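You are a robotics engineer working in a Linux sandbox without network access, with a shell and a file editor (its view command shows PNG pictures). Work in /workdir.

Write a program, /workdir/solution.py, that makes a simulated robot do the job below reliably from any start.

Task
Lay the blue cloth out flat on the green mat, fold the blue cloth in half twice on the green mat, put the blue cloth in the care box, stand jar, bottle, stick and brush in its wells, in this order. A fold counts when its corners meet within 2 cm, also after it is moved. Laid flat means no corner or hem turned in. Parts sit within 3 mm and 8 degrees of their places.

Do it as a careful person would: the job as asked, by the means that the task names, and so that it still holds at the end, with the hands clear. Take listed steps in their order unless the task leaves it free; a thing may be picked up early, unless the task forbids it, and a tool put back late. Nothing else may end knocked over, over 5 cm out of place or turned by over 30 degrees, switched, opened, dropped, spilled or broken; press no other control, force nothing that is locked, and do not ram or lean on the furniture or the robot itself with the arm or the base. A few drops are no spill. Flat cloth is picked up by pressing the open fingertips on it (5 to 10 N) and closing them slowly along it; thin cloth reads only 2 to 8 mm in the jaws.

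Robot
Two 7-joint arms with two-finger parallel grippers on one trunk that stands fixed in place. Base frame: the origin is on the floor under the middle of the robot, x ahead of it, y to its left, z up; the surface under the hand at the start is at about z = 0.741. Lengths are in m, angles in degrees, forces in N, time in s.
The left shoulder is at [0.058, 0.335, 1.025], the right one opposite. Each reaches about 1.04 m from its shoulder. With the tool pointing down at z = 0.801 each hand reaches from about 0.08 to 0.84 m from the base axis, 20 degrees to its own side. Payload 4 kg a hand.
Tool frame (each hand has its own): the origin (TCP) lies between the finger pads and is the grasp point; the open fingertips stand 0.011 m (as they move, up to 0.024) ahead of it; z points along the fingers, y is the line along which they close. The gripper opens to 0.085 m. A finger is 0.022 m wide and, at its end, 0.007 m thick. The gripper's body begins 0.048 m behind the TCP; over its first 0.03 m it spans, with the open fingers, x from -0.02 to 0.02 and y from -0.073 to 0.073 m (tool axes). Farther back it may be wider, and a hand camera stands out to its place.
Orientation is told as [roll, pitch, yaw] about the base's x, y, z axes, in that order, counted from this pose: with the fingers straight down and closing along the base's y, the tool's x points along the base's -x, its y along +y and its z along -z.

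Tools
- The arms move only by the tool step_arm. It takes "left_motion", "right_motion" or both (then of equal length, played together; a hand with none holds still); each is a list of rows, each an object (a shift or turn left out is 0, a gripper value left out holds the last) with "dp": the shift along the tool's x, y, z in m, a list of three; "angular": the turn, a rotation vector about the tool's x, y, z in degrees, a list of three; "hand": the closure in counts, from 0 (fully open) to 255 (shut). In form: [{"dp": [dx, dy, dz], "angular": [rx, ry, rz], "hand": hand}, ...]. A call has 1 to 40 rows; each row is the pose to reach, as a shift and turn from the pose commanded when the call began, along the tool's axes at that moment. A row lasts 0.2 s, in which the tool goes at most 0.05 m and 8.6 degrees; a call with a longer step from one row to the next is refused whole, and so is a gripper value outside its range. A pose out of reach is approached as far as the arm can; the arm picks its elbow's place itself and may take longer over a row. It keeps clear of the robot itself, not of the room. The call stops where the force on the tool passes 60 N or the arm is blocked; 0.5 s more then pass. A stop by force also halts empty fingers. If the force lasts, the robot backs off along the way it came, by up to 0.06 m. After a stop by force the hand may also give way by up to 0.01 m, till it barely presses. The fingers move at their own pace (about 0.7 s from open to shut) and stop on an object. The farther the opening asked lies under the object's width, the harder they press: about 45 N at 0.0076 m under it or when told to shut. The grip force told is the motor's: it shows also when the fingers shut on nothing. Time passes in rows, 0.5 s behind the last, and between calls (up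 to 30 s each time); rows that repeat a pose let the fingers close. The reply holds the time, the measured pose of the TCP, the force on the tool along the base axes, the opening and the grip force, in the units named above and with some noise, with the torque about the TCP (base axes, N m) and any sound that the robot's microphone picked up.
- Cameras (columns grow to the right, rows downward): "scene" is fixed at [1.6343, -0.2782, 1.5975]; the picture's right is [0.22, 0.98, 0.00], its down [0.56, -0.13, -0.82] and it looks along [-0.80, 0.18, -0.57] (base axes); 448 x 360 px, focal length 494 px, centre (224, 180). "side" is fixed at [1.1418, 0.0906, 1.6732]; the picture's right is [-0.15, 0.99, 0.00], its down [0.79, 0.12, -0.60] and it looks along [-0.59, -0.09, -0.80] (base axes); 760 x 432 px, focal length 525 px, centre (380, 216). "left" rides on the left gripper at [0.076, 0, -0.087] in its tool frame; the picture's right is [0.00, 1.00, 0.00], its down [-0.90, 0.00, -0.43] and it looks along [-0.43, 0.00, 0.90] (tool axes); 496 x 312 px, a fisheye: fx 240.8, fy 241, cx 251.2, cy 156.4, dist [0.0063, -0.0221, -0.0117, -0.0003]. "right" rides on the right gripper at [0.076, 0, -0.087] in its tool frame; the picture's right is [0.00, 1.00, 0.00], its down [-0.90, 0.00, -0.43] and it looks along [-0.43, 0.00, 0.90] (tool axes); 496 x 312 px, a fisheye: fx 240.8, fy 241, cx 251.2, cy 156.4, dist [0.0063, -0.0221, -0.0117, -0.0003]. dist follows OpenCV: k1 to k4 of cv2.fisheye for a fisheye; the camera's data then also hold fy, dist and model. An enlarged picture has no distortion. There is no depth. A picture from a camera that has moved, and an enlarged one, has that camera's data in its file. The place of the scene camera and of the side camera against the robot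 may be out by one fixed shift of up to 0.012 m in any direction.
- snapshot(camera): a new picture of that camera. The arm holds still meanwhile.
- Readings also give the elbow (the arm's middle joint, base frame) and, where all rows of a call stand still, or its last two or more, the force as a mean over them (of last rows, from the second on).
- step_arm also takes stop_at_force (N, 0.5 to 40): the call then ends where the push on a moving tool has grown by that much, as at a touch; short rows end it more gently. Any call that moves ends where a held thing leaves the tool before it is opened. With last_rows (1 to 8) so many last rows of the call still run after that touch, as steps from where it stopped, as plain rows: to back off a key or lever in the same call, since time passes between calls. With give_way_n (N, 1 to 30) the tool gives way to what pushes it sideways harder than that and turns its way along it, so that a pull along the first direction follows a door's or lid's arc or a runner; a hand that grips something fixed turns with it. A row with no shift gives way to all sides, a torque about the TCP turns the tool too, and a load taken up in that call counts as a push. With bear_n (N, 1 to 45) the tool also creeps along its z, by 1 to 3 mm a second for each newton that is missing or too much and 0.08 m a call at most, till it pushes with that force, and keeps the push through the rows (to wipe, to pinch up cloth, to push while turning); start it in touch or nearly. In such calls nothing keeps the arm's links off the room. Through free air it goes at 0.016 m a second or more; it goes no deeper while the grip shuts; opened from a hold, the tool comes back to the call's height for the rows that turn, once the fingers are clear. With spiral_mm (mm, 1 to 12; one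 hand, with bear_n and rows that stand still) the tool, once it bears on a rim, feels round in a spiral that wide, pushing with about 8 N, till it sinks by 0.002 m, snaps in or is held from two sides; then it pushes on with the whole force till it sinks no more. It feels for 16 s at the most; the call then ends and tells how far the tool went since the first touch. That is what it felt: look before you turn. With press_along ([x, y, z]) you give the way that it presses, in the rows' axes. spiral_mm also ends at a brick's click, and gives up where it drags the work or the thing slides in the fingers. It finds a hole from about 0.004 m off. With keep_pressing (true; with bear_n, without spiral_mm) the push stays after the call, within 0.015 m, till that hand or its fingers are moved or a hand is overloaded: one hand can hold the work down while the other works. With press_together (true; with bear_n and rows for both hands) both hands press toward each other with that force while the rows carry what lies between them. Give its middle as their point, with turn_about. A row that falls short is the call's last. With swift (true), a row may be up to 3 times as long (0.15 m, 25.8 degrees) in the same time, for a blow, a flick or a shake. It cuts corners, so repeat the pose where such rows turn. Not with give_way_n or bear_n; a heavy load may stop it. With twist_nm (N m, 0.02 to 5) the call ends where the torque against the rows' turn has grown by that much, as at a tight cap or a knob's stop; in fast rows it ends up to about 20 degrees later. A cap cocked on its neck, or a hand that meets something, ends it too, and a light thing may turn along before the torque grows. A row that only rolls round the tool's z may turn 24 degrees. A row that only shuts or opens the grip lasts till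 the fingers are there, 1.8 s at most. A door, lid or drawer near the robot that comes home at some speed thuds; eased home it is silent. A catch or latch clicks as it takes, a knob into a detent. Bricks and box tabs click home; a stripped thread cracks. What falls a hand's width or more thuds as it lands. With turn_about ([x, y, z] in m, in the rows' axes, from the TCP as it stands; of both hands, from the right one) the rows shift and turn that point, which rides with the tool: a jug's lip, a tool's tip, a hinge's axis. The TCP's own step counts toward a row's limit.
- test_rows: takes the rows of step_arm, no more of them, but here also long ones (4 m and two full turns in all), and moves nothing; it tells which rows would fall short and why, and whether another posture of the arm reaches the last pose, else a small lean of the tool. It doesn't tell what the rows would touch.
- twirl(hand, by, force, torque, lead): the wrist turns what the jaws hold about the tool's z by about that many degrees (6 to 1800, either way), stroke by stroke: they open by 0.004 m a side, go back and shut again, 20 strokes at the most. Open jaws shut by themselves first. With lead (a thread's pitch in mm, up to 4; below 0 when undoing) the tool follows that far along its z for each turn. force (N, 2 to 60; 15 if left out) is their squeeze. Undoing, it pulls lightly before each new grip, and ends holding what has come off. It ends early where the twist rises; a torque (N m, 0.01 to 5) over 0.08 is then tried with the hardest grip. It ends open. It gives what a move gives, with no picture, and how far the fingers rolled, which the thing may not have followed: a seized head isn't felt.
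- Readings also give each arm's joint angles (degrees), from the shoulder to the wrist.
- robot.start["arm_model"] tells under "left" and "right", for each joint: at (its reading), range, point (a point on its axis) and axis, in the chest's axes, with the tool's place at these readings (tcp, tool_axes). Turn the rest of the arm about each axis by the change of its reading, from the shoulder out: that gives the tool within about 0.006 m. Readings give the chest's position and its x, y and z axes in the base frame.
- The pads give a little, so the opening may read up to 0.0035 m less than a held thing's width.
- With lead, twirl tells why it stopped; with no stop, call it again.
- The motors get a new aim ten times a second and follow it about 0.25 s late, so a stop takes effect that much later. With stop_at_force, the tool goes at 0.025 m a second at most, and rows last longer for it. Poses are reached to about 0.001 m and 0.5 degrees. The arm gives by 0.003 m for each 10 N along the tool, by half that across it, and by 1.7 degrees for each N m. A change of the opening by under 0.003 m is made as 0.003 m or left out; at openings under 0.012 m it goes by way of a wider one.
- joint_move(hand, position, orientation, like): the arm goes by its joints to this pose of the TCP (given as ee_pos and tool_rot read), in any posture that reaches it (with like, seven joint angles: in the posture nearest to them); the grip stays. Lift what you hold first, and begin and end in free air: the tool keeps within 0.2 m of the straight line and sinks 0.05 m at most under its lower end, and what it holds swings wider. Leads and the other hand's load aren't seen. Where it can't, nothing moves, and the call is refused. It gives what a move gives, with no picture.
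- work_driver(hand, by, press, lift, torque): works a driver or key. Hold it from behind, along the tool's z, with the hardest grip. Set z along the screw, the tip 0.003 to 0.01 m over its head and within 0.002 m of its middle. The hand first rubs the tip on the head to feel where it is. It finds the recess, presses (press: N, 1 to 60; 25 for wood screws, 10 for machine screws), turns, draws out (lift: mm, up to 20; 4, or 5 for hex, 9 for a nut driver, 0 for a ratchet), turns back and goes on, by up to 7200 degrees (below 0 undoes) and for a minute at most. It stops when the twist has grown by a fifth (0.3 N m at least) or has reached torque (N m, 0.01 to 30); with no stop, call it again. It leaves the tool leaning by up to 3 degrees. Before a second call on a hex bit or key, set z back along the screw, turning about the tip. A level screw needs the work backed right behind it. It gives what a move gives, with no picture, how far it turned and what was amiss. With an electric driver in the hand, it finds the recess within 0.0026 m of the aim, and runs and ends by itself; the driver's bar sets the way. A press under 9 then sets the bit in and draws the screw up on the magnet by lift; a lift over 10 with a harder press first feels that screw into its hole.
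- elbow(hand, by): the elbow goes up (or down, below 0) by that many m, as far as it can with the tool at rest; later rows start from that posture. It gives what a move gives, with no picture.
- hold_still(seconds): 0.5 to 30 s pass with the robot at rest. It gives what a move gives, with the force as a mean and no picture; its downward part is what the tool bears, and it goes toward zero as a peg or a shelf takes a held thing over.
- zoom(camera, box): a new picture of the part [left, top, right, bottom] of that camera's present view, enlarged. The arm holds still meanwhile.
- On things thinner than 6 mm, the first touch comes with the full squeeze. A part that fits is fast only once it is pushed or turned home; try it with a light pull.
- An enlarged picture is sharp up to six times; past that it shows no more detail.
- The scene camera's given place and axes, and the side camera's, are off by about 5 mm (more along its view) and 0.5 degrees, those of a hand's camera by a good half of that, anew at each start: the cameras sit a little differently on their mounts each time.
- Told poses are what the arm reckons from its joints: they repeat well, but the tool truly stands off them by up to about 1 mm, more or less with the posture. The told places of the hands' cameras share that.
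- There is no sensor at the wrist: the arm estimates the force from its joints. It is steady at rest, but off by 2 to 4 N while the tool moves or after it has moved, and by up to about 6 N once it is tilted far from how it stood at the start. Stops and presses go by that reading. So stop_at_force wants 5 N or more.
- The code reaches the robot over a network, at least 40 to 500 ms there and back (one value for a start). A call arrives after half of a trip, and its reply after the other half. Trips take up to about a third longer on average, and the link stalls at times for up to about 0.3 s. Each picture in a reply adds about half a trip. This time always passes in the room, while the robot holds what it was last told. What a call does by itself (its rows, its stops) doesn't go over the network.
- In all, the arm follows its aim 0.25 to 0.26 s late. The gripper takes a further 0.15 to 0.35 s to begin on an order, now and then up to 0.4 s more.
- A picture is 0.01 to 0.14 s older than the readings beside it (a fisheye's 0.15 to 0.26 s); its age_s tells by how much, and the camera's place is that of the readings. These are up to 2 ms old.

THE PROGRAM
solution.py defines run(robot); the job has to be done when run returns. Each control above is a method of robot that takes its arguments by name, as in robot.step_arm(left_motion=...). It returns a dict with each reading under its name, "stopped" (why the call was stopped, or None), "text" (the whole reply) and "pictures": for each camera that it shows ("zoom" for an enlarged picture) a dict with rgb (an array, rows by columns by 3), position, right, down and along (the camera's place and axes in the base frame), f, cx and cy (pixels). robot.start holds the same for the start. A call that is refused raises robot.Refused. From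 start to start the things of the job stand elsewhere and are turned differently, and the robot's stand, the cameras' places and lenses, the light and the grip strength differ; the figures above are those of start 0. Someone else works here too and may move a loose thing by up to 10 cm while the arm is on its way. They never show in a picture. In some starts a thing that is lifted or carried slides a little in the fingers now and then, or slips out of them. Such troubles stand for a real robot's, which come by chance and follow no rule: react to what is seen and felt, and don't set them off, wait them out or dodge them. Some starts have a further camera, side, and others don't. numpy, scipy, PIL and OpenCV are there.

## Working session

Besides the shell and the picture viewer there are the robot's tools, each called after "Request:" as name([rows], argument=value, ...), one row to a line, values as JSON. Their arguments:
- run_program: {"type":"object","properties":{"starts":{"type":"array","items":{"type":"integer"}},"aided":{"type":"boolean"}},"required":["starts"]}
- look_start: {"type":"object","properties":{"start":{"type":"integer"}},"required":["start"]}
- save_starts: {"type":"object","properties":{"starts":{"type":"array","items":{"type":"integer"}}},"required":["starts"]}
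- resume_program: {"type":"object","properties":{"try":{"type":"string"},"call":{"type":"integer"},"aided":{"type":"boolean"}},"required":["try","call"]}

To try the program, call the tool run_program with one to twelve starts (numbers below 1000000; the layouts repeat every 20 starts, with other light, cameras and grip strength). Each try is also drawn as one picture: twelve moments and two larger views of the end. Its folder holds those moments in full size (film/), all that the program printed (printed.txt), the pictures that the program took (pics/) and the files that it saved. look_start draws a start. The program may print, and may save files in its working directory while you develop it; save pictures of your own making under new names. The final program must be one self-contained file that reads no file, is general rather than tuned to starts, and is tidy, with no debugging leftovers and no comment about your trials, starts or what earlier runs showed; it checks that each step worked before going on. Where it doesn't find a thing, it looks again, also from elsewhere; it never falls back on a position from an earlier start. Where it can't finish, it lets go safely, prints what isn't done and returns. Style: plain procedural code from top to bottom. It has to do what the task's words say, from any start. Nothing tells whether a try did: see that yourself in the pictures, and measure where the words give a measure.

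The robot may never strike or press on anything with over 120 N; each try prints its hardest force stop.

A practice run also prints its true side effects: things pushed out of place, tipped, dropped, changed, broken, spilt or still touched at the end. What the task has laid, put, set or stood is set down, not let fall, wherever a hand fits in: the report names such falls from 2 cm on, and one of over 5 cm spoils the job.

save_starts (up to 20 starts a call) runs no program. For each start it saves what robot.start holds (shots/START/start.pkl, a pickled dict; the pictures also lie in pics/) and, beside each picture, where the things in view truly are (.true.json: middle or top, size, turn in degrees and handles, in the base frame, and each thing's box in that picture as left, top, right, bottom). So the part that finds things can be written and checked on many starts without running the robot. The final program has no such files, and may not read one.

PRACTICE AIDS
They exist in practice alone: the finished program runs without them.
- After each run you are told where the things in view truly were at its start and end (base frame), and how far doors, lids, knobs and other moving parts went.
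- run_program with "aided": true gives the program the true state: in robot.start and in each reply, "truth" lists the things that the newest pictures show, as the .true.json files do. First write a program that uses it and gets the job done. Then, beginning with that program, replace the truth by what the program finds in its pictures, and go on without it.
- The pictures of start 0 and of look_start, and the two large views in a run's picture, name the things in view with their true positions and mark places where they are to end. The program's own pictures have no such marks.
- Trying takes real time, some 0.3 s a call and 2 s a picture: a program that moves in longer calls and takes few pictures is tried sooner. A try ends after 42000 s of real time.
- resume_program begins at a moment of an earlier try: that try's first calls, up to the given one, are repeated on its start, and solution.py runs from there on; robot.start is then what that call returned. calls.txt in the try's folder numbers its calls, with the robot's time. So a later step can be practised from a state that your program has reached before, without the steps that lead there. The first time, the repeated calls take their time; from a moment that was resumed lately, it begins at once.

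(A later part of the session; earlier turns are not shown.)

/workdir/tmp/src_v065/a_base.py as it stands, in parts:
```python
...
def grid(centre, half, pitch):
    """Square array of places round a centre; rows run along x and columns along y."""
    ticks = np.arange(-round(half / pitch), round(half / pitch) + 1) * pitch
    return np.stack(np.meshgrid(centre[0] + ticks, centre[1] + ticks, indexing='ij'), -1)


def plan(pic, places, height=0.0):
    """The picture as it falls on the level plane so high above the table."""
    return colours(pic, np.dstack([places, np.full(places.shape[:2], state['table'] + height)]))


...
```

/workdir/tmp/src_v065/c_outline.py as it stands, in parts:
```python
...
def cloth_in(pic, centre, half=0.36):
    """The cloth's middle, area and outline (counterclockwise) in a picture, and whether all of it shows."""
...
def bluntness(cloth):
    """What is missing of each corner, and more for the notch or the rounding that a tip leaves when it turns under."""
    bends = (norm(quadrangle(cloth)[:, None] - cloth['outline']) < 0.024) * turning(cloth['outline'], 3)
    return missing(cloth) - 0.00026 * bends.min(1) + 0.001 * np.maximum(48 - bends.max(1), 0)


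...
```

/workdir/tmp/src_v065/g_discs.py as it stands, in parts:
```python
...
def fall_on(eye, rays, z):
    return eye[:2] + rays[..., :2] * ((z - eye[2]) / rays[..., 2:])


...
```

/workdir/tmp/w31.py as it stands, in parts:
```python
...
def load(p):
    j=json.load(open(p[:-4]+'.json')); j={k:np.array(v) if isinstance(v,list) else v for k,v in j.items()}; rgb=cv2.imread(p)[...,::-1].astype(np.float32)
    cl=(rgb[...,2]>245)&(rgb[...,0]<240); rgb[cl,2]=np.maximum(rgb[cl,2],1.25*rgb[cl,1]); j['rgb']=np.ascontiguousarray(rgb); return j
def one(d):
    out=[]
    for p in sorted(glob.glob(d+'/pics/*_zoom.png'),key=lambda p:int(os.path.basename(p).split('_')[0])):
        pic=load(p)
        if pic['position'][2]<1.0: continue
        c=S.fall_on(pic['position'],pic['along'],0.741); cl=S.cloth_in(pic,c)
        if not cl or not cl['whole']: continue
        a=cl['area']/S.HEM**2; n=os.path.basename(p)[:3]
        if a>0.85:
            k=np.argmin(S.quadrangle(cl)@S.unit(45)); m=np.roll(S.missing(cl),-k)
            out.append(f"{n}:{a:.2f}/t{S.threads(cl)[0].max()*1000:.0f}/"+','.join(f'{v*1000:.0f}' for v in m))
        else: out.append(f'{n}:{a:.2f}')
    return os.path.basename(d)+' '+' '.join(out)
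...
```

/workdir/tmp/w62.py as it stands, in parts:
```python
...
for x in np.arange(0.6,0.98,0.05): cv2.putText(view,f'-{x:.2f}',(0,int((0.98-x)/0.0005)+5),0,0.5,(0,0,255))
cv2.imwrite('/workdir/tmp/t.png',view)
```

View /workdir/runs/065_start282/film.png

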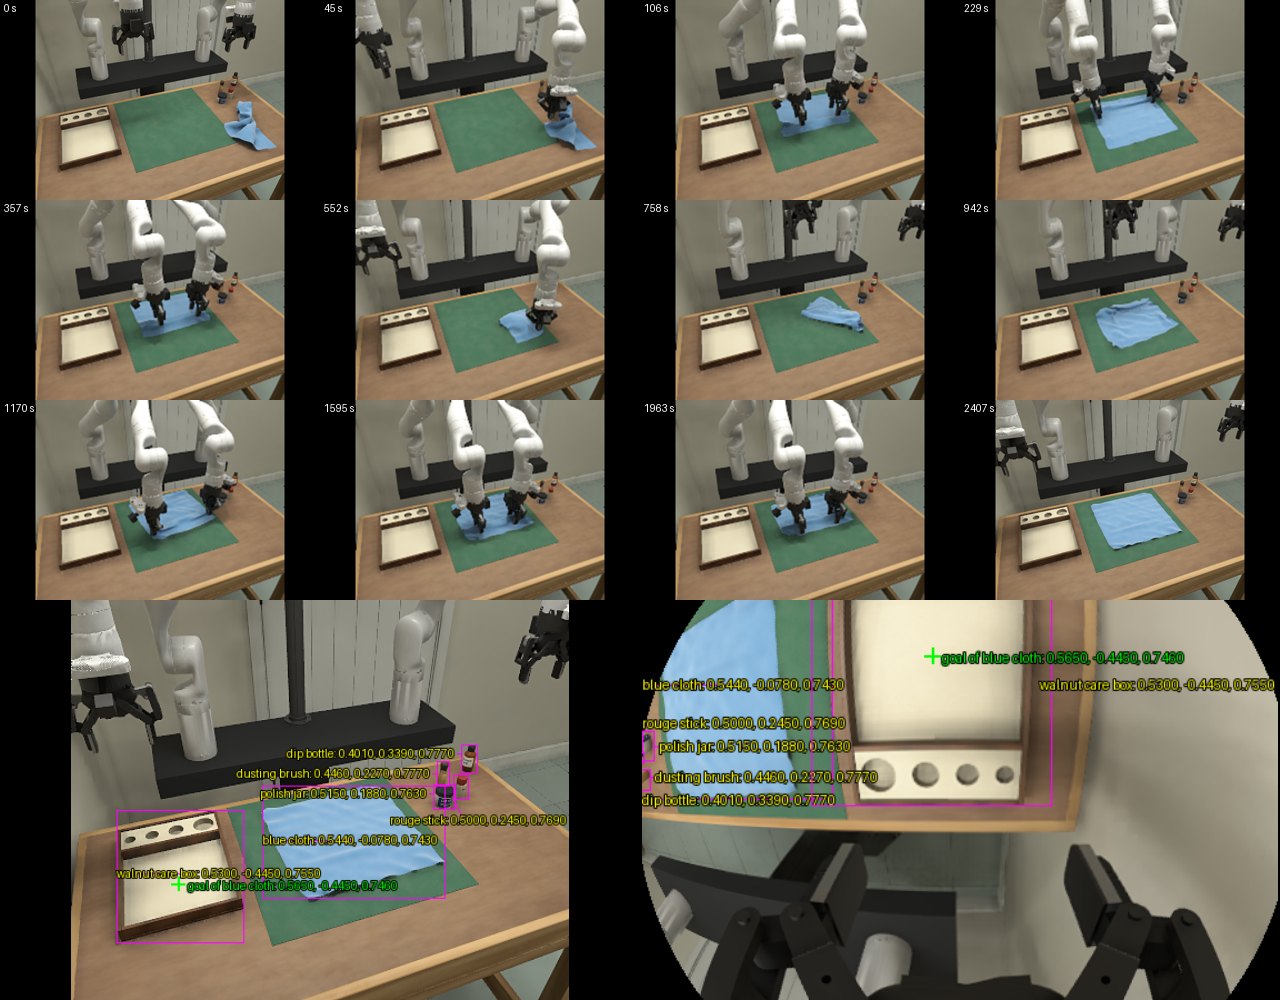

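```bash
cd /workdir; cat > tmp/w64.py <<'EOF'
# plan views of chosen pictures: python3 tmp/w64.py DIR half n n n
import sys; exec(open('/workdir/tmp/w31.py').read().split('def one')[0])
d='/workdir/runs/'+sys.argv[1]; half=float(sys.argv[2]); ims=[]
for n in sys.argv[3:]:
    pic=load(glob.glob(f'{d}/pics/{int(n):03d}_*.png')[0]); c=S.fall_on(pic['position'],pic['along'],0.741); cl=S.cloth_in(pic,c)
    if cl: c=cl['middle']
    v=np.ascontiguousarray(np.clip(S.plan(pic,S.grid(c,half,half/220)),0,255).astype(np.uint8)[::-1,::-1,::-1])[:440,:440].copy()
    t=n+(f" a{cl['area']/S.HEM**2:.2f} b{np.round(S.bluntness(cl)*1000).astype(int)}" if cl else '')
    cv2.putText(v,t,(4,16),0,0.5,(0,255,255)); ims.append(v)
while len(ims)%4: ims.append(0*ims[0])
cv2.imwrite('/workdir/tmp/t.png',np.vstack([np.hstack(ims[i:i+4]) for i in range(0,len(ims),4)]))
EOF
python3 tmp/w64.py 065_start282 0.19 265 279 290 301 604 612 620 644 669 948 972 1004; sed -n '/^def bluntness/,/^def [a-z_]*(/p;/^def lies_flat/,/^$/p;/^def missing/,/^$/p' src/c_outline.py; grep -n "BLUNT =\|PATIENCE =" src/*.py; sed -n '/^def stow_cloth/,$p' src/h_box.py; sed -n '255,300p' runs/065_start282/calls.txt | cut -c1-200
```

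```text
def missing(cloth):
    """How far the cloth stays from each corner of its quadrangle."""
    return norm(quadrangle(cloth)[:, None] - cloth['outline']).min(1)

def bluntness(cloth):
    """What is missing of each corner, and more for the notch or the rounding that a tip leaves when it turns under."""
    bends = (norm(quadrangle(cloth)[:, None] - cloth['outline']) < 0.024) * turning(cloth['outline'], 3)
    return missing(cloth) - 0.00026 * bends.min(1) + 0.001 * np.maximum(48 - bends.max(1), 0)


def threads(cloth):
def lies_flat(cloth, tolerance):
    """Whether the cloth lies on the mat as a full square, with no corner or hem turned in."""
    return (cloth['area'] > 0.98 * HEM ** 2 and threads(cloth)[0].max() < tolerance and bluntness(cloth).max() < BLUNT
            and np.abs(cloth['outline'] - state['mat']).max() < state['mat size'])

src/a_base.py:26:PATIENCE = 2400                             # seconds after which the cloth is given up
src/c_outline.py:7:BLUNT = 0.0115          # a corner that is blunter than this is turned in
255 553.5 s step_arm
256 555.1 s step_arm
257 558.2 s step_arm
258 558.5 s zoom
259 560.0 s step_arm
260 562.9 s step_arm
261 564.3 s step_arm
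262 566.4 s step_arm
263 569.6 s step_arm
264 571.0 s step_arm
265 574.8 s step_arm
266 576.0 s step_arm
267 577.4 s step_arm
268 579.0 s step_arm
269 581.3 s step_arm
270 581.6 s zoom
271 584.8 s step_arm
272 588.0 s step_arm
273 589.4 s step_arm
274 590.8 s step_arm
275 595.8 s step_arm
276 597.0 s step_arm
277 598.6 s step_arm
278 600.2 s step_arm
279 603.9 s step_arm
280 604.2 s zoom
281 606.7 s step_arm
282 608.9 s step_arm
283 610.5 s step_arm
284 611.9 s step_arm
285 619.9 s step_arm
286 622.0 s step_arm
287 625.4 s step_arm
288 627.2 s step_arm
289 631.0 s step_arm
290 636.2 s step_arm
291 637.9 s step_arm
292 639.1 s step_arm
293 640.6 s step_arm
294 642.2 s step_arm
295 644.0 s elbow
296 647.2 s step_arm
297 647.5 s zoom
298 650.8 s step_arm
299 652.2 s step_arm
300 653.6 s step_arm
```

View /workdir/tmp/t.png

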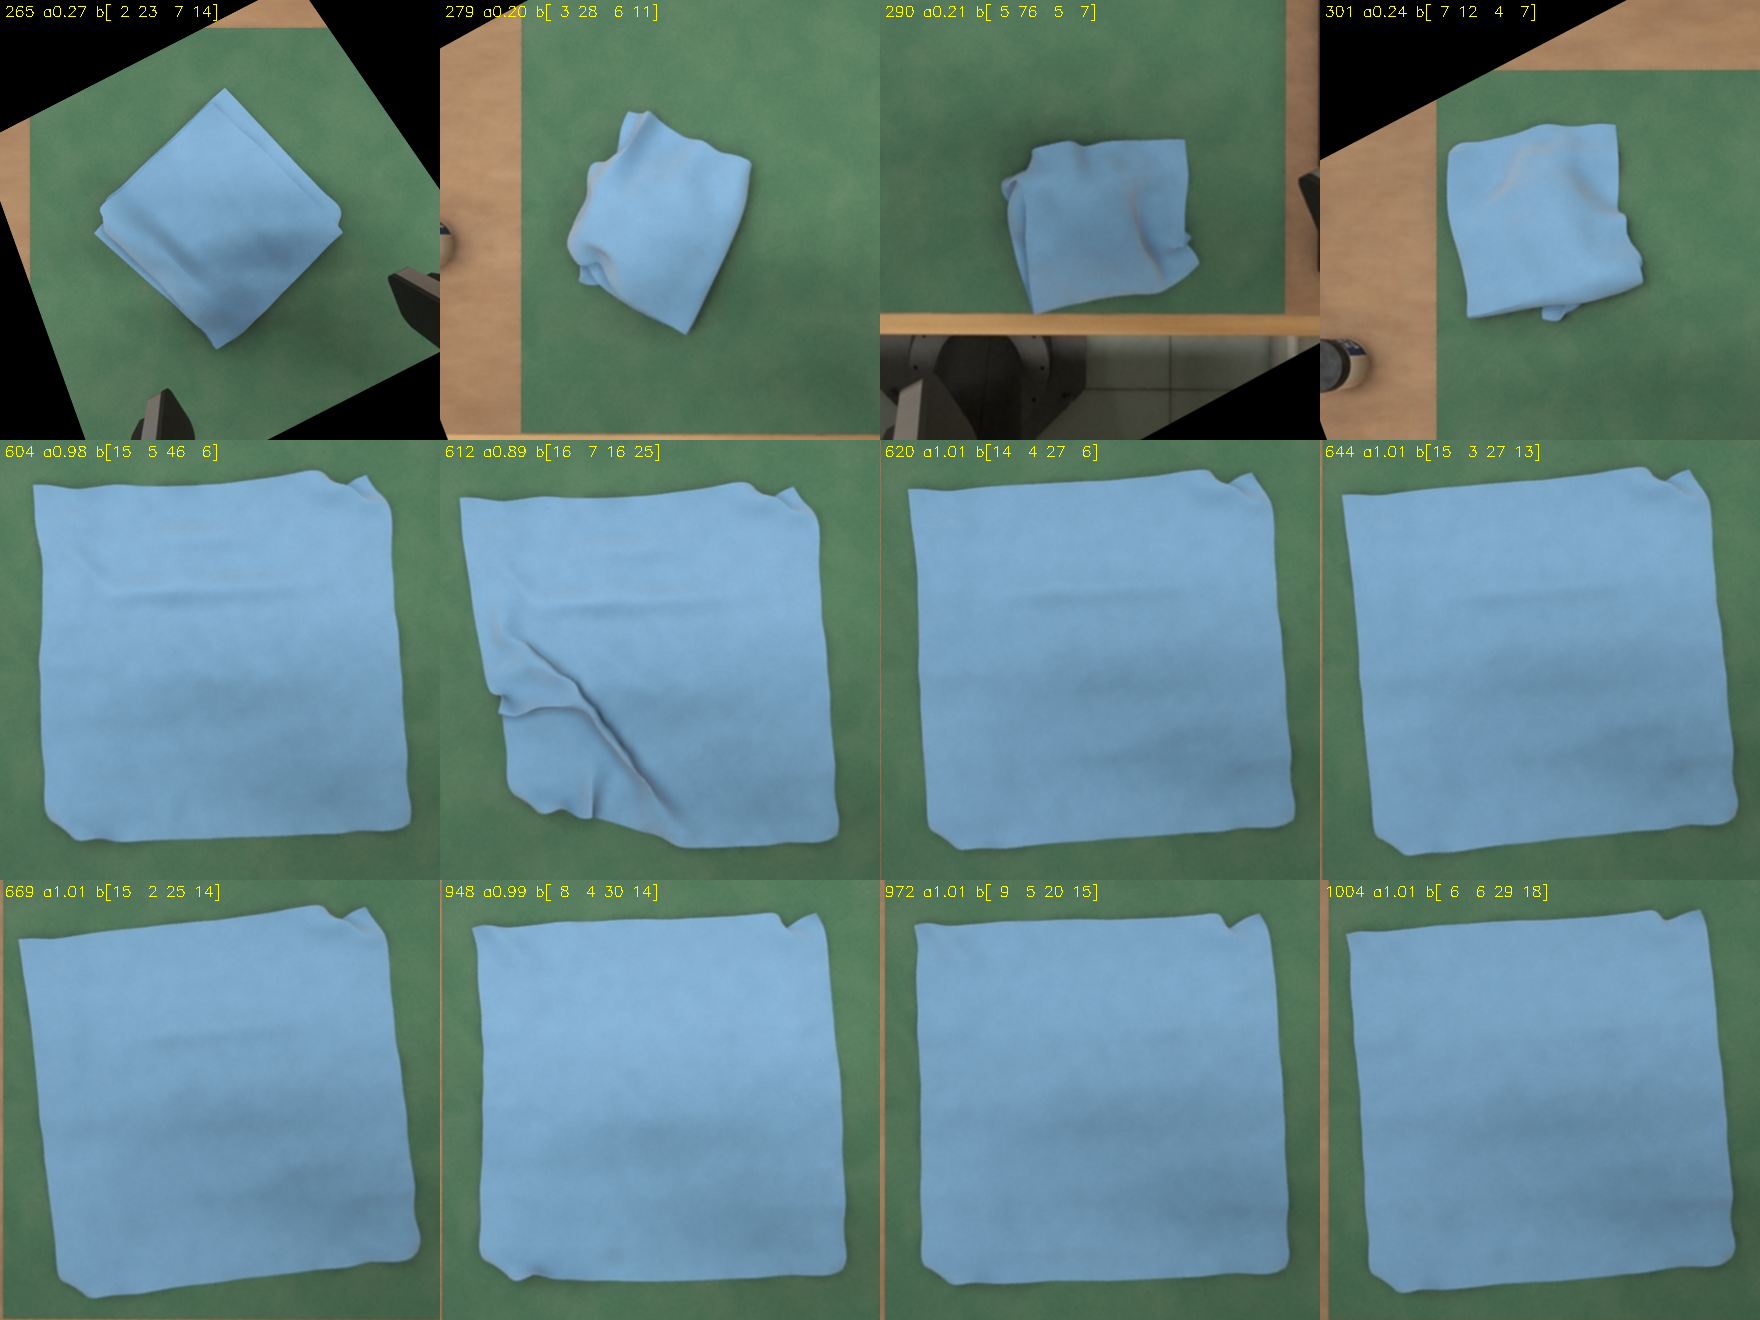

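```bash
cd /workdir; grep -n "^def " src/f_fold.py src/d_handle.py; sed -n '/^def undo_second_fold/,$p' src/f_fold.py; grep -ln "def stow_cloth" src/*.py; cat src/d_handle.py
```

```text
src/f_fold.py:8:def facing(cloth, way=0):
src/f_fold.py:14:def side_lengths(corners):
src/f_fold.py:18:def slip_off(way, depth):
src/f_fold.py:26:def fold_once(cloth):
src/f_fold.py:54:def hem_below(hem, out, asides):
src/f_fold.py:66:def bare_lower_hem(crease, hem, line, skew):
src/f_fold.py:92:def take_hems(hem, line):
src/f_fold.py:116:def lift_double(cloth):
src/f_fold.py:134:def fold_twice(cloth):
src/f_fold.py:154:def inner_hem(pic, corner, side, inward):
src/f_fold.py:169:def top_corner(pic, corners, k):
src/f_fold.py:177:def corners_apart(cloth, way, which):
src/f_fold.py:183:def take_open_side(cloth, inset):
src/f_fold.py:196:def undo_second_fold(cloth):
src/f_fold.py:212:def tow(start, heading, goal, way, trail):
src/f_fold.py:223:def stow_cloth(cloth, attempt):
src/d_handle.py:8:def touch_pose(hand, place, heading, width=PINCH, lean=0):
src/d_handle.py:23:def corner_pose(hand, cloth, corner, heading=None):
src/d_handle.py:35:def well_inside(cloth, place, depth):
src/d_handle.py:41:def bear(paths, widths, force, **options):
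src/d_handle.py:49:def press(hands, force=8, **options):
src/d_handle.py:53:def land(poses, width):
src/d_handle.py:73:def stroke(shifts, force):
src/d_handle.py:79:def slide(hand, place, shift, width, force):
src/d_handle.py:90:def knead(widths, shifts, force=8):
src/d_handle.py:98:def shut(hands):
src/d_handle.py:104:def gather(hands):
src/d_handle.py:111:def held(hands):
src/d_handle.py:115:def pinch(poses):
src/d_handle.py:125:def nip(hand, crease, inward, draw):
src/d_handle.py:141:def let_go():
src/d_handle.py:160:def grasp(keep_lean=False):
src/d_handle.py:169:def carry(hold, *stations, speed=0.13, settle=0):
src/d_handle.py:179:def swing(hold, middle, height, line):
src/d_handle.py:191:def tauten(hold, span):
src/d_handle.py:205:def lay(hold, foot, way, length, end, lean=0, drag=0.008):
def undo_second_fold(cloth):
    """Hang the twice folded cloth from the open side of its top layer and lay it down double again."""
    for inset in (0.017, 0.022, 0.027):
        if take_open_side(cloth, inset):
            hold, way, length = grasp(keep_lean=True), unit(70), HEM - 0.04
            state['cloth'] = on_mat([0.52, 0], [0.07, 0.02])
            foot = state['cloth'] - (HEM / 2 + 0.03) * way
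            if (carry(hold, (hold['middle'] - 0.1 * way, length + 0.02, 0))
                    and swing(hold, foot - 0.03 * way, length + 0.03, 160)):
                lay(hold, foot, way, length, 0.02, drag=0.03)
            break
        let_go()
        cloth = look_at_cloth(radius=0.16)
    let_go()


def tow(start, heading, goal, way, trail):
    """Places and headings of a hand that tows a thing, trailing by so much, round a smooth bend to the goal."""
    first, last = start - trail * heading, goal - trail * way
    pull = 0.4 * norm(last - first)
    t = np.linspace(0, 1, 12)[:, None]
    a, b = first + pull * heading, last - pull * way
    track = (1 - t) ** 3 * first + 3 * t * (1 - t) * ((1 - t) * a + t * b) + t ** 3 * last
    tangents = (1 - t) ** 2 * (a - first) + 2 * t * (1 - t) * (b - a) + t ** 2 * (last - b)
    return track + trail * tangents / norm(tangents)[:, None], angle(tangents.T)


def stow_cloth(cloth, attempt):
    """Take the folded cloth by the middle of its last crease and draw it over the box's side into its compartment."""
    corners = facing(cloth, 45)
    crease = corners[[0, 3]].mean(0)
    inward = along(corners[1:3].mean(0) - crease)
    if not nip(RIGHT, crease, inward, 0.009 + 0.002 * attempt):
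        return False
    middle, out = compartment()
    way = -square_to(out)
    places, headings = tow(pose(RIGHT)[:2], -inward, middle - 0.135 * way, way, 0.09)
    heights = np.interp(np.linspace(0, 1, len(places)), [0, 0.2, 0.6, 1], [0.008, 0.04, 0.045, 0.08])
    go(RIGHT, *[reaching(RIGHT, above(place, height), heading + 90)
                for place, height, heading in zip(places, heights, headings)], speed=0.07, spin=25)
    peek('tow', above(pose(RIGHT)), 0.18)
    if not holding(RIGHT):
        return False
    raise_elbows([RIGHT])
    note_wells(snapshot(RIGHT), middle - 0.14 * out, 0.2)
    middle, out = compartment()
    way = -square_to(out)
    profile = ((-0.11, 0.08), (-0.04, 0.08), (0.025, 0.05), (0.056, 0.02), (0.064, BOX_FLOOR + 0.005))
    go(RIGHT, *[reaching(RIGHT, above(middle + ahead * way, height), angle(out)) for ahead, height in profile],
       speed=0.06)
    peek('towed', above(middle), 0.15)
    widths = np.r_[np.linspace(0.013, 0.024, 3), 0.024, 0.024]
    step({RIGHT: [shifted(pose(RIGHT), *(0.3 * w * way)) for w in np.r_[0, widths[:-1]]]}, {RIGHT: widths})
    lift([RIGHT], 0.08)
    state['cloth'] = middle
    return True
src/f_fold.py

# ---------------------------------------------------------------- handling the cloth

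PAD = 0.011             # half the width of a finger
PINCH = 0.04            # opening from which flat cloth is gathered


def touch_pose(hand, place, heading, width=PINCH, lean=0):
    """Pose with both open fingertips on the table round the place; None where no lean along the heading reaches it.

    A lean that is asked for points the fingers away from the shoulder.
    """
    outward = 1 if abs(wrap(heading - bearing(hand, place))) < 90 else -1
    for extra in sorted(range(-25, 46), key=abs):
        slope = outward * (lean + extra)
        q = make_pose(hand, above(place, PAD * abs(np.sin(np.radians(slope)))), heading, slope * unit(heading))
        q = backed(q, tips_ahead(width) - TIP)
        if within_reach(hand, q):
            return q
    return None


def corner_pose(hand, cloth, corner, heading=None):
    """Pose nearest to a corner in which both fingertips come down on the cloth."""
    heading = bearing(hand, corner) if heading is None else heading
    rough = touch_pose(hand, corner, heading)
    heel = 0 if rough is None else np.clip(rough[4:] @ unit(heading) / 8, -1, 1) * 0.004
    pads = [(s * 0.007 - heel) * unit(heading) + t * (PINCH / 2 + 0.012) * unit(heading + 90)
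            for s in (-1, 1) for t in (-1, 1)]
    places = grid(corner, 0.09, 0.002).reshape(-1, 2)
    shortfall = np.maximum(0.006 - inside(cloth, places[:, None] + pads).min(1), 0)
    return touch_pose(hand, places[np.argmin(norm(places - corner) + 30 * shortfall)], heading)


def well_inside(cloth, place, depth):
    """The nearest place that lies so far inside the cloth's outline."""
    places = grid(place, 0.06, 0.002).reshape(-1, 2)
    return places[np.argmin(norm(places - place) + 30 * np.maximum(depth - inside(cloth, places), 0))]


def bear(paths, widths, force, **options):
    """Follow the paths while pressing on the table."""
    if len(paths) == 1:
        options['press_along'] = (-tool(next(iter(paths)))[1][2]).tolist()
    reply = step(paths, widths, bear_n=force, **options)
    peek(reply)


def press(hands, force=8, **options):
    bear({hand: [pose(hand)] * 3 for hand in hands}, None, force, **options)


def land(poses, width):
    """Bring the fingertips down at this opening and press them on the cloth; tells whether they got there."""
    if any(q is None for q in poses.values()):
        return False
    grip, hovers = {hand: width for hand in poses}, {hand: raised(hand, q, 0.045) for hand, q in poses.items()}
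    nearer = min(poses, key=lambda hand: poses[hand][0])
    if np.ptp([q[0] for q in poses.values()]) > max(0.1, 1.5 * np.ptp([q[1] for q in poses.values()])):
        other = other_than(nearer)
        aside = reaching(other, above(poses[other][:2] + [0, 0.25 * SIGN[other]], 0.2), poses[other][3])
        travel({nearer: hovers[nearer], other: aside}, grip=grip)
    if not travel(hovers, grip=grip):
        return False
    raise_elbows(poses)
    close = {hand: [backed(q, 0.006) if len(poses) > 1 else shifted(q, 0, 0, 0.006)] for hand, q in poses.items()}
    if not move(close, speed=0.1, grip=grip):
        return False
    press(poses)
    return True


def stroke(shifts, force):
    """Slide the pressing fingertips a short way."""
    bear({hand: [shifted(pose(hand), *(share * shift)) for share in (0.3, 0.7, 1, 1, 1)]
          for hand, shift in shifts.items()}, None, force)


def slide(hand, place, shift, width, force):
    """Press the fingertips on the cloth and slide them by so much; tells whether they got there."""
    travel({other_than(hand): rest_pose(other_than(hand))})
    if not land({hand: touch_pose(hand, place, bearing(hand, place), width)}, width):
        return False
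    shares = np.r_[np.linspace(0, 1, int(norm(shift) / 0.008) + 4)[1:], 1, 1]
    bear({hand: [shifted(pose(hand), *(share * shift)) for share in shares]}, None, force)
    lift([hand], 0.06)
    return True


def knead(widths, shifts, force=8):
    """Work the pressing fingers through these openings while each hand slides through its list of shifts."""
    jog = 0.0008 * (np.arange(40) % 2)                  # rows that only work the grip would be slow
    paths = {hand: [shifted(shifted(pose(hand), *shift), tiny) for shift, tiny in zip(way, jog)]
             for hand, way in shifts.items()}
    bear(paths, widths if isinstance(widths, dict) else {hand: widths for hand in shifts}, force)


def shut(hands):
    """Shut the pressing fingers, if they are not shut yet."""
    if max(reading(hand, 'grip_width') for hand in hands) > 0.012:
        knead([0.013, 0, 0], {hand: np.zeros((3, 2)) for hand in hands})


def gather(hands):
    """Close the pressing fingers slowly, so that the cloth rises between them."""
    widths = np.r_[np.linspace(PINCH, 0.013, 5)[1:], 0, 0, 0]
    knead(widths, {hand: np.zeros((len(widths), 2)) for hand in hands})
    shut(hands)


def held(hands):
    return all(holding(hand) for hand in hands)


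def pinch(poses):
    """Pinch up the uppermost layer at these poses; tells whether every hand has it."""
    if not land(poses, PINCH):
        return False
    gather(poses)
    lift(poses, 0.02)
    peek('say', 'pinch', *[(hand[0], reading(hand, 'grip_width'), reading(hand, 'grip_force')) for hand in poses])
    return held(poses)


def nip(hand, crease, inward, draw):
    """Take all layers at a crease, between one finger on the cloth and one on the table; tells whether it has them.

    The inner finger first draws the top layer inward, which raises the crease, and then stays while the other comes up.
    """
    q = touch_pose(hand, crease + 0.012 * inward, angle(inward) - 90)
    if q is None or not land({hand: shifted(q, 0, 0, 0, 0, *(3 * inward))}, PINCH):
        return False
    stroke({hand: draw * inward}, 6)
    widths = np.r_[np.linspace(PINCH, 0.013, 5)[1:], 0, 0, 0]
    knead(widths, {hand: np.outer(0.55 * (PINCH - np.maximum(widths, 0.004)), inward)}, 6)
    shut([hand])
    peek('say', 'nip', reading(hand, 'grip_width'))
    return holding(hand)


def let_go():
    """Set down whatever a hand holds of the cloth, and lift both hands clear."""
    full = [hand for hand in HANDS if reading(hand, 'grip_width') < 0.012]
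    low = [hand for hand in HANDS if hand in full or pose(hand)[2] < state['table'] + 0.06]
    laden = [hand for hand in full if holding(hand)]
    if len(laden) == 1 and pose(laden[0])[2] > state['table'] + 0.1:
        hand, other = laden[0], other_than(laden[0])
        travel({other: rest_pose(other)}, grip={other: FULL})
        go(hand, *[reaching(hand, above(state['mat'] + [0, SIGN[hand] * aside], height), pose(hand)[3])
                   for aside, height in ((-0.1, 0.3), (0.12, 0.05))], speed=0.15)
        low = full = laden
    if full:
        move({hand: [reaching(hand, above(pose(hand), 0.012), pose(hand)[3], pose(hand)[4:])] for hand in full},
             speed=0.12)
        set_grip(full, 0.03)
    if low:
        lift(low, 0.07)


def grasp(keep_lean=False):
    """How the hands stand on the line from the right to the left one: middle, direction and each hand's seat."""
    tips = np.array([pose(hand)[:2] for hand in HANDS])
    line = 90 + wrap(angle(tips[0] - tips[1]) - 90)
    seats = {hand: [(tip - tips.mean(0)) @ unit(line), pose(hand)[3] - line, keep_lean * pose(hand)[4:] @ unit(line)]
             for hand, tip in zip(HANDS, tips)}
    return {'middle': tips.mean(0), 'line': line, 'seats': seats}


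def carry(hold, *stations, speed=0.13, settle=0):
    """Move the holding hands as one through stations of middle, height and lean; tells whether they still hold."""
    ways = {hand: [reaching(hand, above(middle + offset * unit(hold['line']), height), hold['line'] + heading,
                            own * unit(hold['line']) + lean) for middle, height, lean in stations]
            for hand, (offset, heading, own) in hold['seats'].items()}
    hold['middle'] = stations[-1][0]
    move(ways, speed=speed, spin=30, settle=settle)
    return held(ways)


def swing(hold, middle, height, line):
    """Carry the hanging cloth to a place, turning it on the way; tells whether the hands still hold."""
    count = int(abs(line - hold['line']) / 12) + 1
    rise = pose(next(iter(hold['seats'])))[2] - state['table']
    course = np.linspace([*hold['middle'], rise, hold['line']], [*middle, height, line], count + 1)[1:]
    ways = {hand: [reaching(hand, above(at[:2] + offset * unit(at[3]), at[2]), at[3] + heading, own * unit(at[3]))
                   for at in course] for hand, (offset, heading, own) in hold['seats'].items()}
    hold.update(middle=np.array(middle), line=line)
    move(ways, speed=0.14, spin=30, settle=2)
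    return held(ways)


def tauten(hold, span):
    """Draw the hands apart till the cloth between them is just taut, to this span at the most."""
    line = unit(hold['line'])
    slack = span - (pose(LEFT) - pose(RIGHT))[:2] @ line
    if slack > 0.003:
        taut = not go(LEFT, shifted(pose(LEFT), *(slack * line)), speed=0.05, stop_at_force=5)
        half = (pose(LEFT) - pose(RIGHT))[:2] @ line / 2 - 0.004 * taut
        hold['middle'] = (pose(LEFT) + pose(RIGHT))[:2] / 2
        for hand in HANDS:
            hold['seats'][hand][0] = SIGN[hand] * half
    peek('say', 'taut', slack, 2 * hold['seats'][LEFT][0], reading(LEFT, 'contact_force'), reading(LEFT, 'grip_width'), reading(RIGHT, 'grip_width'))
    return held(HANDS)


def lay(hold, foot, way, length, end, lean=0, drag=0.008):
    """Let the hanging cloth's lower edge touch at the foot, lay the rest down along the way and drag it on a little."""
    profile = [(0.1 * length + 0.6 * drag, length - 0.018, 0), (0.6 * length + 0.7 * drag, 0.55 * length, 0.5),
               (length + 0.7 * drag - 0.025, max(end, 0.035), 1), (length + drag, end, 1)]
    return carry(hold, *[(foot + way * s, z, -way * lean * share) for s, z, share in profile], speed=0.11)
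```

```bash
cd /workdir; sed -n '/^def survey_box/,$p' src/h_box.py; ls runs/065_start282/pics | grep png | sed -n '40,60p' | tr '\n' ' '; ls runs/065_start282/ runs/065_start282/film; sed -n '232,259p' runs/065_start282/calls.txt | tr '\n' ';'; echo; sed -n '128,160p' runs/065_start278/calls.txt | tr '\n' ';'; echo; sed -n '112,140p' runs/065_start275/calls.txt | tr '\n' ';'
```

```text
def survey_box():
    """Find the box and look at its wells from three sides."""
    for attempt in range(12):
        if note_wells(*look_round(state['mat'] - [0, 0.3], attempt), 0.25):
            middle, views = state['wells']['bottle'], []
            for heading in (90, 10, -70):
                travel({RIGHT: reaching(RIGHT, above(middle, 0.085), heading)}, {RIGHT: FULL}, settle=2, height=0.085)
                views.append(close_up(RIGHT, above(middle, WELL_TOP), 0.3))
            if any(note_wells(pic, middle, 0.2) for pic in views) and refine_mount(views):
                return
    raise Trouble('the box was not found')


def check_box():
    """Look whether the wells are still where they were, and survey the box anew if not."""
    known = state['wells']
    if note_wells(*look_round(known['bottle'], 0), 0.25) and all(
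            norm(state['wells'][name] - known[name]) < 0.008 for name in WELLS):
        state['wells'] = known
    else:
        survey_box()
157_zoom.png 166_zoom.png 173_zoom.png 174_right.png 176_zoom.png 177_right.png 179_zoom.png 180_right.png 182_zoom.png 184_zoom.png 201_zoom.png 210_zoom.png 218_zoom.png 226_zoom.png 239_zoom.png 246_zoom.png 253_zoom.png 265_zoom.png 279_zoom.png 290_zoom.png 301_zoom.png runs/065_start282/:
calls.txt
film
film.png
pics
printed.txt
solution.py

runs/065_start282/film:
00_0s.png
01_45s.png
02_106s.png
03_229s.png
04_357s.png
05_552s.png
06_758s.png
07_942s.png
08_1170s.png
09_1595s.png
10_1963s.png
11_2407s.png
232 506.2 s step_arm;233 511.4 s step_arm;234 512.6 s step_arm;235 514.2 s step_arm;236 515.9 s step_arm;237 518.8 s step_arm;238 519.1 s zoom;239 520.5 s step_arm;240 522.8 s step_arm;241 524.2 s step_arm;242 525.6 s step_arm;243 529.9 s step_arm;244 531.1 s step_arm;245 532.5 s step_arm;246 534.1 s step_arm;247 536.3 s step_arm;248 536.6 s zoom;249 539.8 s step_arm;250 543.0 s step_arm;251 544.4 s step_arm;252 545.8 s step_arm;253 550.6 s step_arm;254 551.9 s step_arm;255 553.5 s step_arm;256 555.1 s step_arm;257 558.2 s step_arm;258 558.5 s zoom;259 560.0 s step_arm;
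128 252.1 s step_arm;129 254.1 s step_arm;130 256.2 s step_arm;131 257.7 s step_arm;132 259.9 s step_arm;133 260.0 s zoom;134 261.2 s elbow;135 264.0 s step_arm;136 265.2 s step_arm;137 266.4 s step_arm;138 273.8 s step_arm;139 274.8 s step_arm;140 278.1 s step_arm;141 280.7 s step_arm;142 285.5 s step_arm;143 286.6 s step_arm;144 287.8 s step_arm;145 289.4 s step_arm;146 292.3 s step_arm;147 292.4 s zoom;148 295.3 s step_arm;149 298.2 s step_arm;150 299.4 s step_arm;151 300.6 s step_arm;152 304.6 s step_arm;153 305.6 s step_arm;154 307.2 s step_arm;155 308.7 s step_arm;156 312.2 s step_arm;157 312.2 s zoom;158 313.4 s step_arm;159 315.4 s step_arm;160 316.5 s elbow;
112 245.3 s step_arm;113 249.5 s step_arm;114 249.8 s snapshot;115 255.0 s step_arm;116 257.2 s step_arm;117 259.0 s step_arm;118 260.9 s step_arm;119 261.2 s zoom;120 263.2 s step_arm;121 263.5 s zoom;122 265.5 s step_arm;123 265.8 s zoom;124 269.7 s step_arm;125 270.0 s zoom;126 272.7 s step_arm;127 274.6 s step_arm;128 276.5 s step_arm;129 281.1 s step_arm;130 285.0 s step_arm;131 286.4 s step_arm;132 288.0 s step_arm;133 291.1 s step_arm;134 291.4 s zoom;135 293.6 s step_arm;136 295.5 s step_arm;137 297.6 s step_arm;138 299.0 s step_arm;139 301.4 s step_arm;140 303.3 s step_arm;
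```

```bash
cd /workdir; f(){ awk -v a=$2 -v b=$3 'NR>=a-1&&NR<=b{if(NR>=a)printf "%s:%s(%.1f) ",$1,substr($4,1,4),$2-t; t=$2}END{print ""}' runs/$1/calls.txt; }; f 065_start282 200 248; echo; f 065_start278 105 147; echo; f 065_start275 92 121; sed -n '/^def holding/,/^$/p' src/a_base.py; sed -n '1,152p' src/f_fold.py; python3 tmp/w64.py 065_start278 0.19 152 162 178 189
```

```text
200:step(3.8) 201:zoom(0.3) 202:step(4.5) 203:step(2.9) 204:step(1.5) 205:step(1.4) 206:step(1.8) 207:step(2.1) 208:zoom(0.3) 209:step(1.4) 210:step(1.4) 211:step(1.4) 212:step(3.4) 213:step(1.8) 214:zoom(0.3) 215:step(1.4) 216:step(1.4) 217:step(8.2) 218:step(1.9) 219:step(2.8) 220:step(3.8) 221:step(3.6) 222:step(1.5) 223:step(2.2) 224:step(3.4) 225:zoom(0.3) 226:step(3.2) 227:step(1.6) 228:step(1.4) 229:step(8.1) 230:step(1.7) 231:step(3.4) 232:step(3.2) 233:step(5.2) 234:step(1.2) 235:step(1.6) 236:step(1.7) 237:step(2.9) 238:zoom(0.3) 239:step(1.4) 240:step(2.3) 241:step(1.4) 242:step(1.4) 243:step(4.3) 244:step(1.2) 245:step(1.4) 246:step(1.6) 247:step(2.2) 248:zoom(0.3) 

105:step(1.6) 106:step(1.8) 107:zoom(0.1) 108:step(1.1) 109:step(1.3) 110:step(1.2) 111:step(3.6) 112:step(1.6) 113:zoom(0.1) 114:step(1.1) 115:step(1.3) 116:step(7.8) 117:step(1.0) 118:step(2.6) 119:step(3.6) 120:step(3.2) 121:step(1.6) 122:step(2.2) 123:step(2.8) 124:zoom(0.1) 125:step(3.1) 126:step(1.4) 127:step(1.2) 128:step(1.5) 129:step(2.0) 130:step(2.1) 131:step(1.5) 132:step(2.2) 133:zoom(0.1) 134:elbo(1.2) 135:step(2.8) 136:step(1.2) 137:step(1.2) 138:step(7.4) 139:step(1.0) 140:step(3.3) 141:step(2.6) 142:step(4.8) 143:step(1.1) 144:step(1.2) 145:step(1.6) 146:step(2.9) 147:zoom(0.1) 

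92:step(1.4) 93:step(1.4) 94:step(8.4) 95:step(1.9) 96:zoom(0.3) 97:step(1.3) 98:step(1.4) 99:step(7.9) 100:step(1.6) 101:step(2.9) 102:step(3.4) 103:step(4.0) 104:step(1.8) 105:step(4.4) 106:step(3.8) 107:zoom(0.3) 108:step(2.6) 109:step(1.4) 110:step(1.4) 111:step(1.8) 112:step(2.2) 113:step(4.2) 114:snap(0.3) 115:step(5.2) 116:step(2.2) 117:step(1.8) 118:step(1.9) 119:zoom(0.3) 120:step(2.0) 121:zoom(0.3) 
def holding(hand):
    """Whether the fingers are shut on cloth."""
    return 0.0009 < reading(hand, 'grip_width') < 0.012


# ---------------------------------------------------------------- folding

BOTH_LAYERS = 0.0025    # least opening of fingers that hold two hems
MEETING = 0.016         # most that the top layer may be seen to stay back from the open corner


def facing(cloth, way=0):
    """The cloth's corners as seen along this way: near right, far right, far left, near left."""
    corners = quadrangle(cloth)
    return np.roll(corners, -np.argmin(corners @ unit(way + 45)), 0)


def side_lengths(corners):
    return norm(corners - np.roll(corners, 1, 0))


def slip_off(way, depth):
    """Open the leaning fingers a little and draw them off the crease."""
    set_grip(HANDS, 0.022)
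    profile = ((depth + 0.015, 0.02, 1), (depth + 0.02, 0.08, 0.5))
    move({hand: [reaching(hand, pose(hand)[:3] + [*back * way, rise], pose(hand)[3], pose(hand)[4:] * share)
                 for back, rise, share in profile] for hand in HANDS}, speed=0.1)


def fold_once(cloth):
    """Lift the flat cloth by its middle line and lay it down double."""
    corners = facing(cloth)
    longest = side_lengths(corners).max()
    ends = {}
    for hand, (near, far) in {LEFT: corners[[3, 2]], RIGHT: corners[[0, 1]]}.items():
        slack = longest - norm(far - near)                  # it lies behind the hem by which the cloth was hung
        ends[hand] = (near + far) / 2 + slack / 2 * state['hung by'] + [0.001 * (hand == LEFT), 0]
    line, empty = angle(ends[LEFT] - ends[RIGHT]), HANDS
    for inset in (0.017, 0.022, 0.028):
        if empty:
            pinch({hand: touch_pose(hand, ends[hand] - SIGN[hand] * inset * unit(line), line - 90 + 90 * SIGN[hand])
                   for hand in empty})
            empty = [hand for hand in HANDS if not holding(hand)]
    if empty:
        return False
    hold = grasp()
    half = np.mean([norm(corners[1] - corners[0]), norm(corners[2] - corners[3])]) / 2
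    spot = on_mat([0.5, -0.15], [0.115, 0.04])
    foot, length = spot + [half / 2, 0], half - PINCH / 2
    state['cloth'] = spot
    if not (carry(hold, (hold['middle'], length + 0.03, 0)) and swing(hold, foot + [0.03, 0], length + 0.025, 90)
            and lay(hold, foot, unit(180), length, 0.015, lean=32)):
        return False
    slip_off(unit(180), 0.02)
    return True


def hem_below(hem, out, asides):
    """Where the right hand sees the cloth end on the table, on lines so far beside this point of a hem.

    None if it sees bare mat up to its fingers.
    """
    offsets = np.linspace(-0.035, 0.035, 71)
    strip = hem + offsets[:, None, None] * out + np.array(asides)[:, None] * square_to(out)
    peek('tag', 'under')
    rows = blue(plan(close_up(RIGHT, above(hem), 0.06), strip)).mean(1) > 0.7
    return hem + offsets[rows].max() * out if rows.sum() > 3 else None


def bare_lower_hem(crease, hem, line, skew):
    """Slide the doubled cloth's upper hem back a little, and aside by its skew, while the left hand pins the crease.

    Gives the middle of the lower hem then, or None.
    """
    out, left = unit(line), unit(line + 90)
    pin = {LEFT: touch_pose(LEFT, crease + 0.018 * out, line, lean=28)}
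    upper, shift = hem - skew * left, skew * left - 0.015 * out
    for _ in range(3):
        if not land({**pin, RIGHT: touch_pose(RIGHT, upper - (PAD + 0.002) * out, line)}, PINCH):
            return None
        stroke({LEFT: np.zeros(2), RIGHT: shift}, 5)
        go(RIGHT, raised(RIGHT, pose(RIGHT), 0.02), reaching(RIGHT, above(hem - 0.015 * out, 0.05), line, -15 * out),
           speed=0.1, settle=2)
        hem = hem_below(hem, out, [-0.027, -0.022, 0.022, 0.027])
        if hem is None:
            return None
        pin, upper = {}, upper + shift
        bared = (hem - upper) @ out
        peek('say', 'bared', bared, skew, corner_truth(0))
        if bared > 0.008:
            return hem
        shift = (bared - 0.014) * out
    return None


def take_hems(hem, line):
    """Pinch both hems of the doubled cloth with the right hand; tells whether it has them, and lets go if not.

    A plain pinch takes the upper layer alone. So the fingers come down aslant, with only their outer edges on the
    bared strip of the lower one.
    """
    out = unit(line)
    if not land({RIGHT: touch_pose(RIGHT, hem - (PAD - 0.001) * out, line, lean=-20)}, PINCH):
        return False
    gather([RIGHT])
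    peek('say', 'gripped', reading(RIGHT, 'grip_width'), corner_truth(0))
    low = pose(RIGHT)
    go(RIGHT, raised(RIGHT, shifted(low, *(-0.002 * out), 0, 0, *(-17 * out - low[4:])), 0.025), speed=0.1, settle=2)
    seen = hem_below(hem, out, [-0.006, 0, 0.006])
    peek('say', 'under', low[4:], seen is None or (seen - hem) @ out, reading(RIGHT, 'grip_width'))
    go(RIGHT, shifted(low, 0, 0, 0.002), speed=0.1)
    thick = holding(RIGHT) and reading(RIGHT, 'grip_width') > BOTH_LAYERS - 0.0001 * state['hangs']
    if thick and (seen is None or (hem - seen) @ out > 0.01):
        return True
    press([RIGHT], 5)
    knead(np.linspace(0.013, PINCH + 0.01, 7), {RIGHT: np.zeros((7, 2))}, 5)
    return False


def lift_double(cloth):
    """Take the doubled cloth by the middle of its hems and of its crease; gives the hold, or None."""
    corners = facing(cloth)
    line = angle(corners[2] - corners[1] + corners[3] - corners[0]) - 90
    skew = np.clip(side_lengths(corners) @ [-0.6, -0.6, 1.2, -0.6], 0, 0.014)      # hems out of line span more
    crease, hem = corners[[0, 3]].mean(0), corners[1:3].mean(0) + skew / 2 * unit(line + 90)
    hem = bare_lower_hem(crease, hem, line, skew)
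    if hem is None or not take_hems(hem, line):
        return None
    press([LEFT])
    gather([LEFT])
    lift([LEFT], 0.02)
    if not holding(LEFT):
        pinch({LEFT: touch_pose(LEFT, crease + 0.015 * unit(line), line, lean=25)})
    peek('say', 'double', reading(LEFT, 'grip_width'), reading(RIGHT, 'grip_width'))
    return grasp(keep_lean=True) if held(HANDS) else None


def fold_twice(cloth):
    """Lift the doubled cloth by both ends of its short middle line and lay it down in four layers."""
    corners = facing(cloth)
    hold = lift_double(cloth)
    if hold is None:
        return False
    half = np.mean([norm(corners[2] - corners[1]), norm(corners[3] - corners[0])]) / 2
    spot, way, drag = on_mat([0.6, 0], [0.045, 0.04]), unit(225), 0.045
    foot, length = spot - (half / 2 + drag) * way, half - PINCH / 2
    state['cloth'] = spot
    if not (carry(hold, (hold['middle'], length + 0.035, 0), speed=0.1)
            and swing(hold, foot - 0.02 * way, length + 0.02, 135)):
        return False
    peek('say', 'level', hang_truth(hold))
    if not lay(hold, foot, way, length, 0.018, lean=32, drag=drag):
        return False
    slip_off(way, 0.04)
    return True
```

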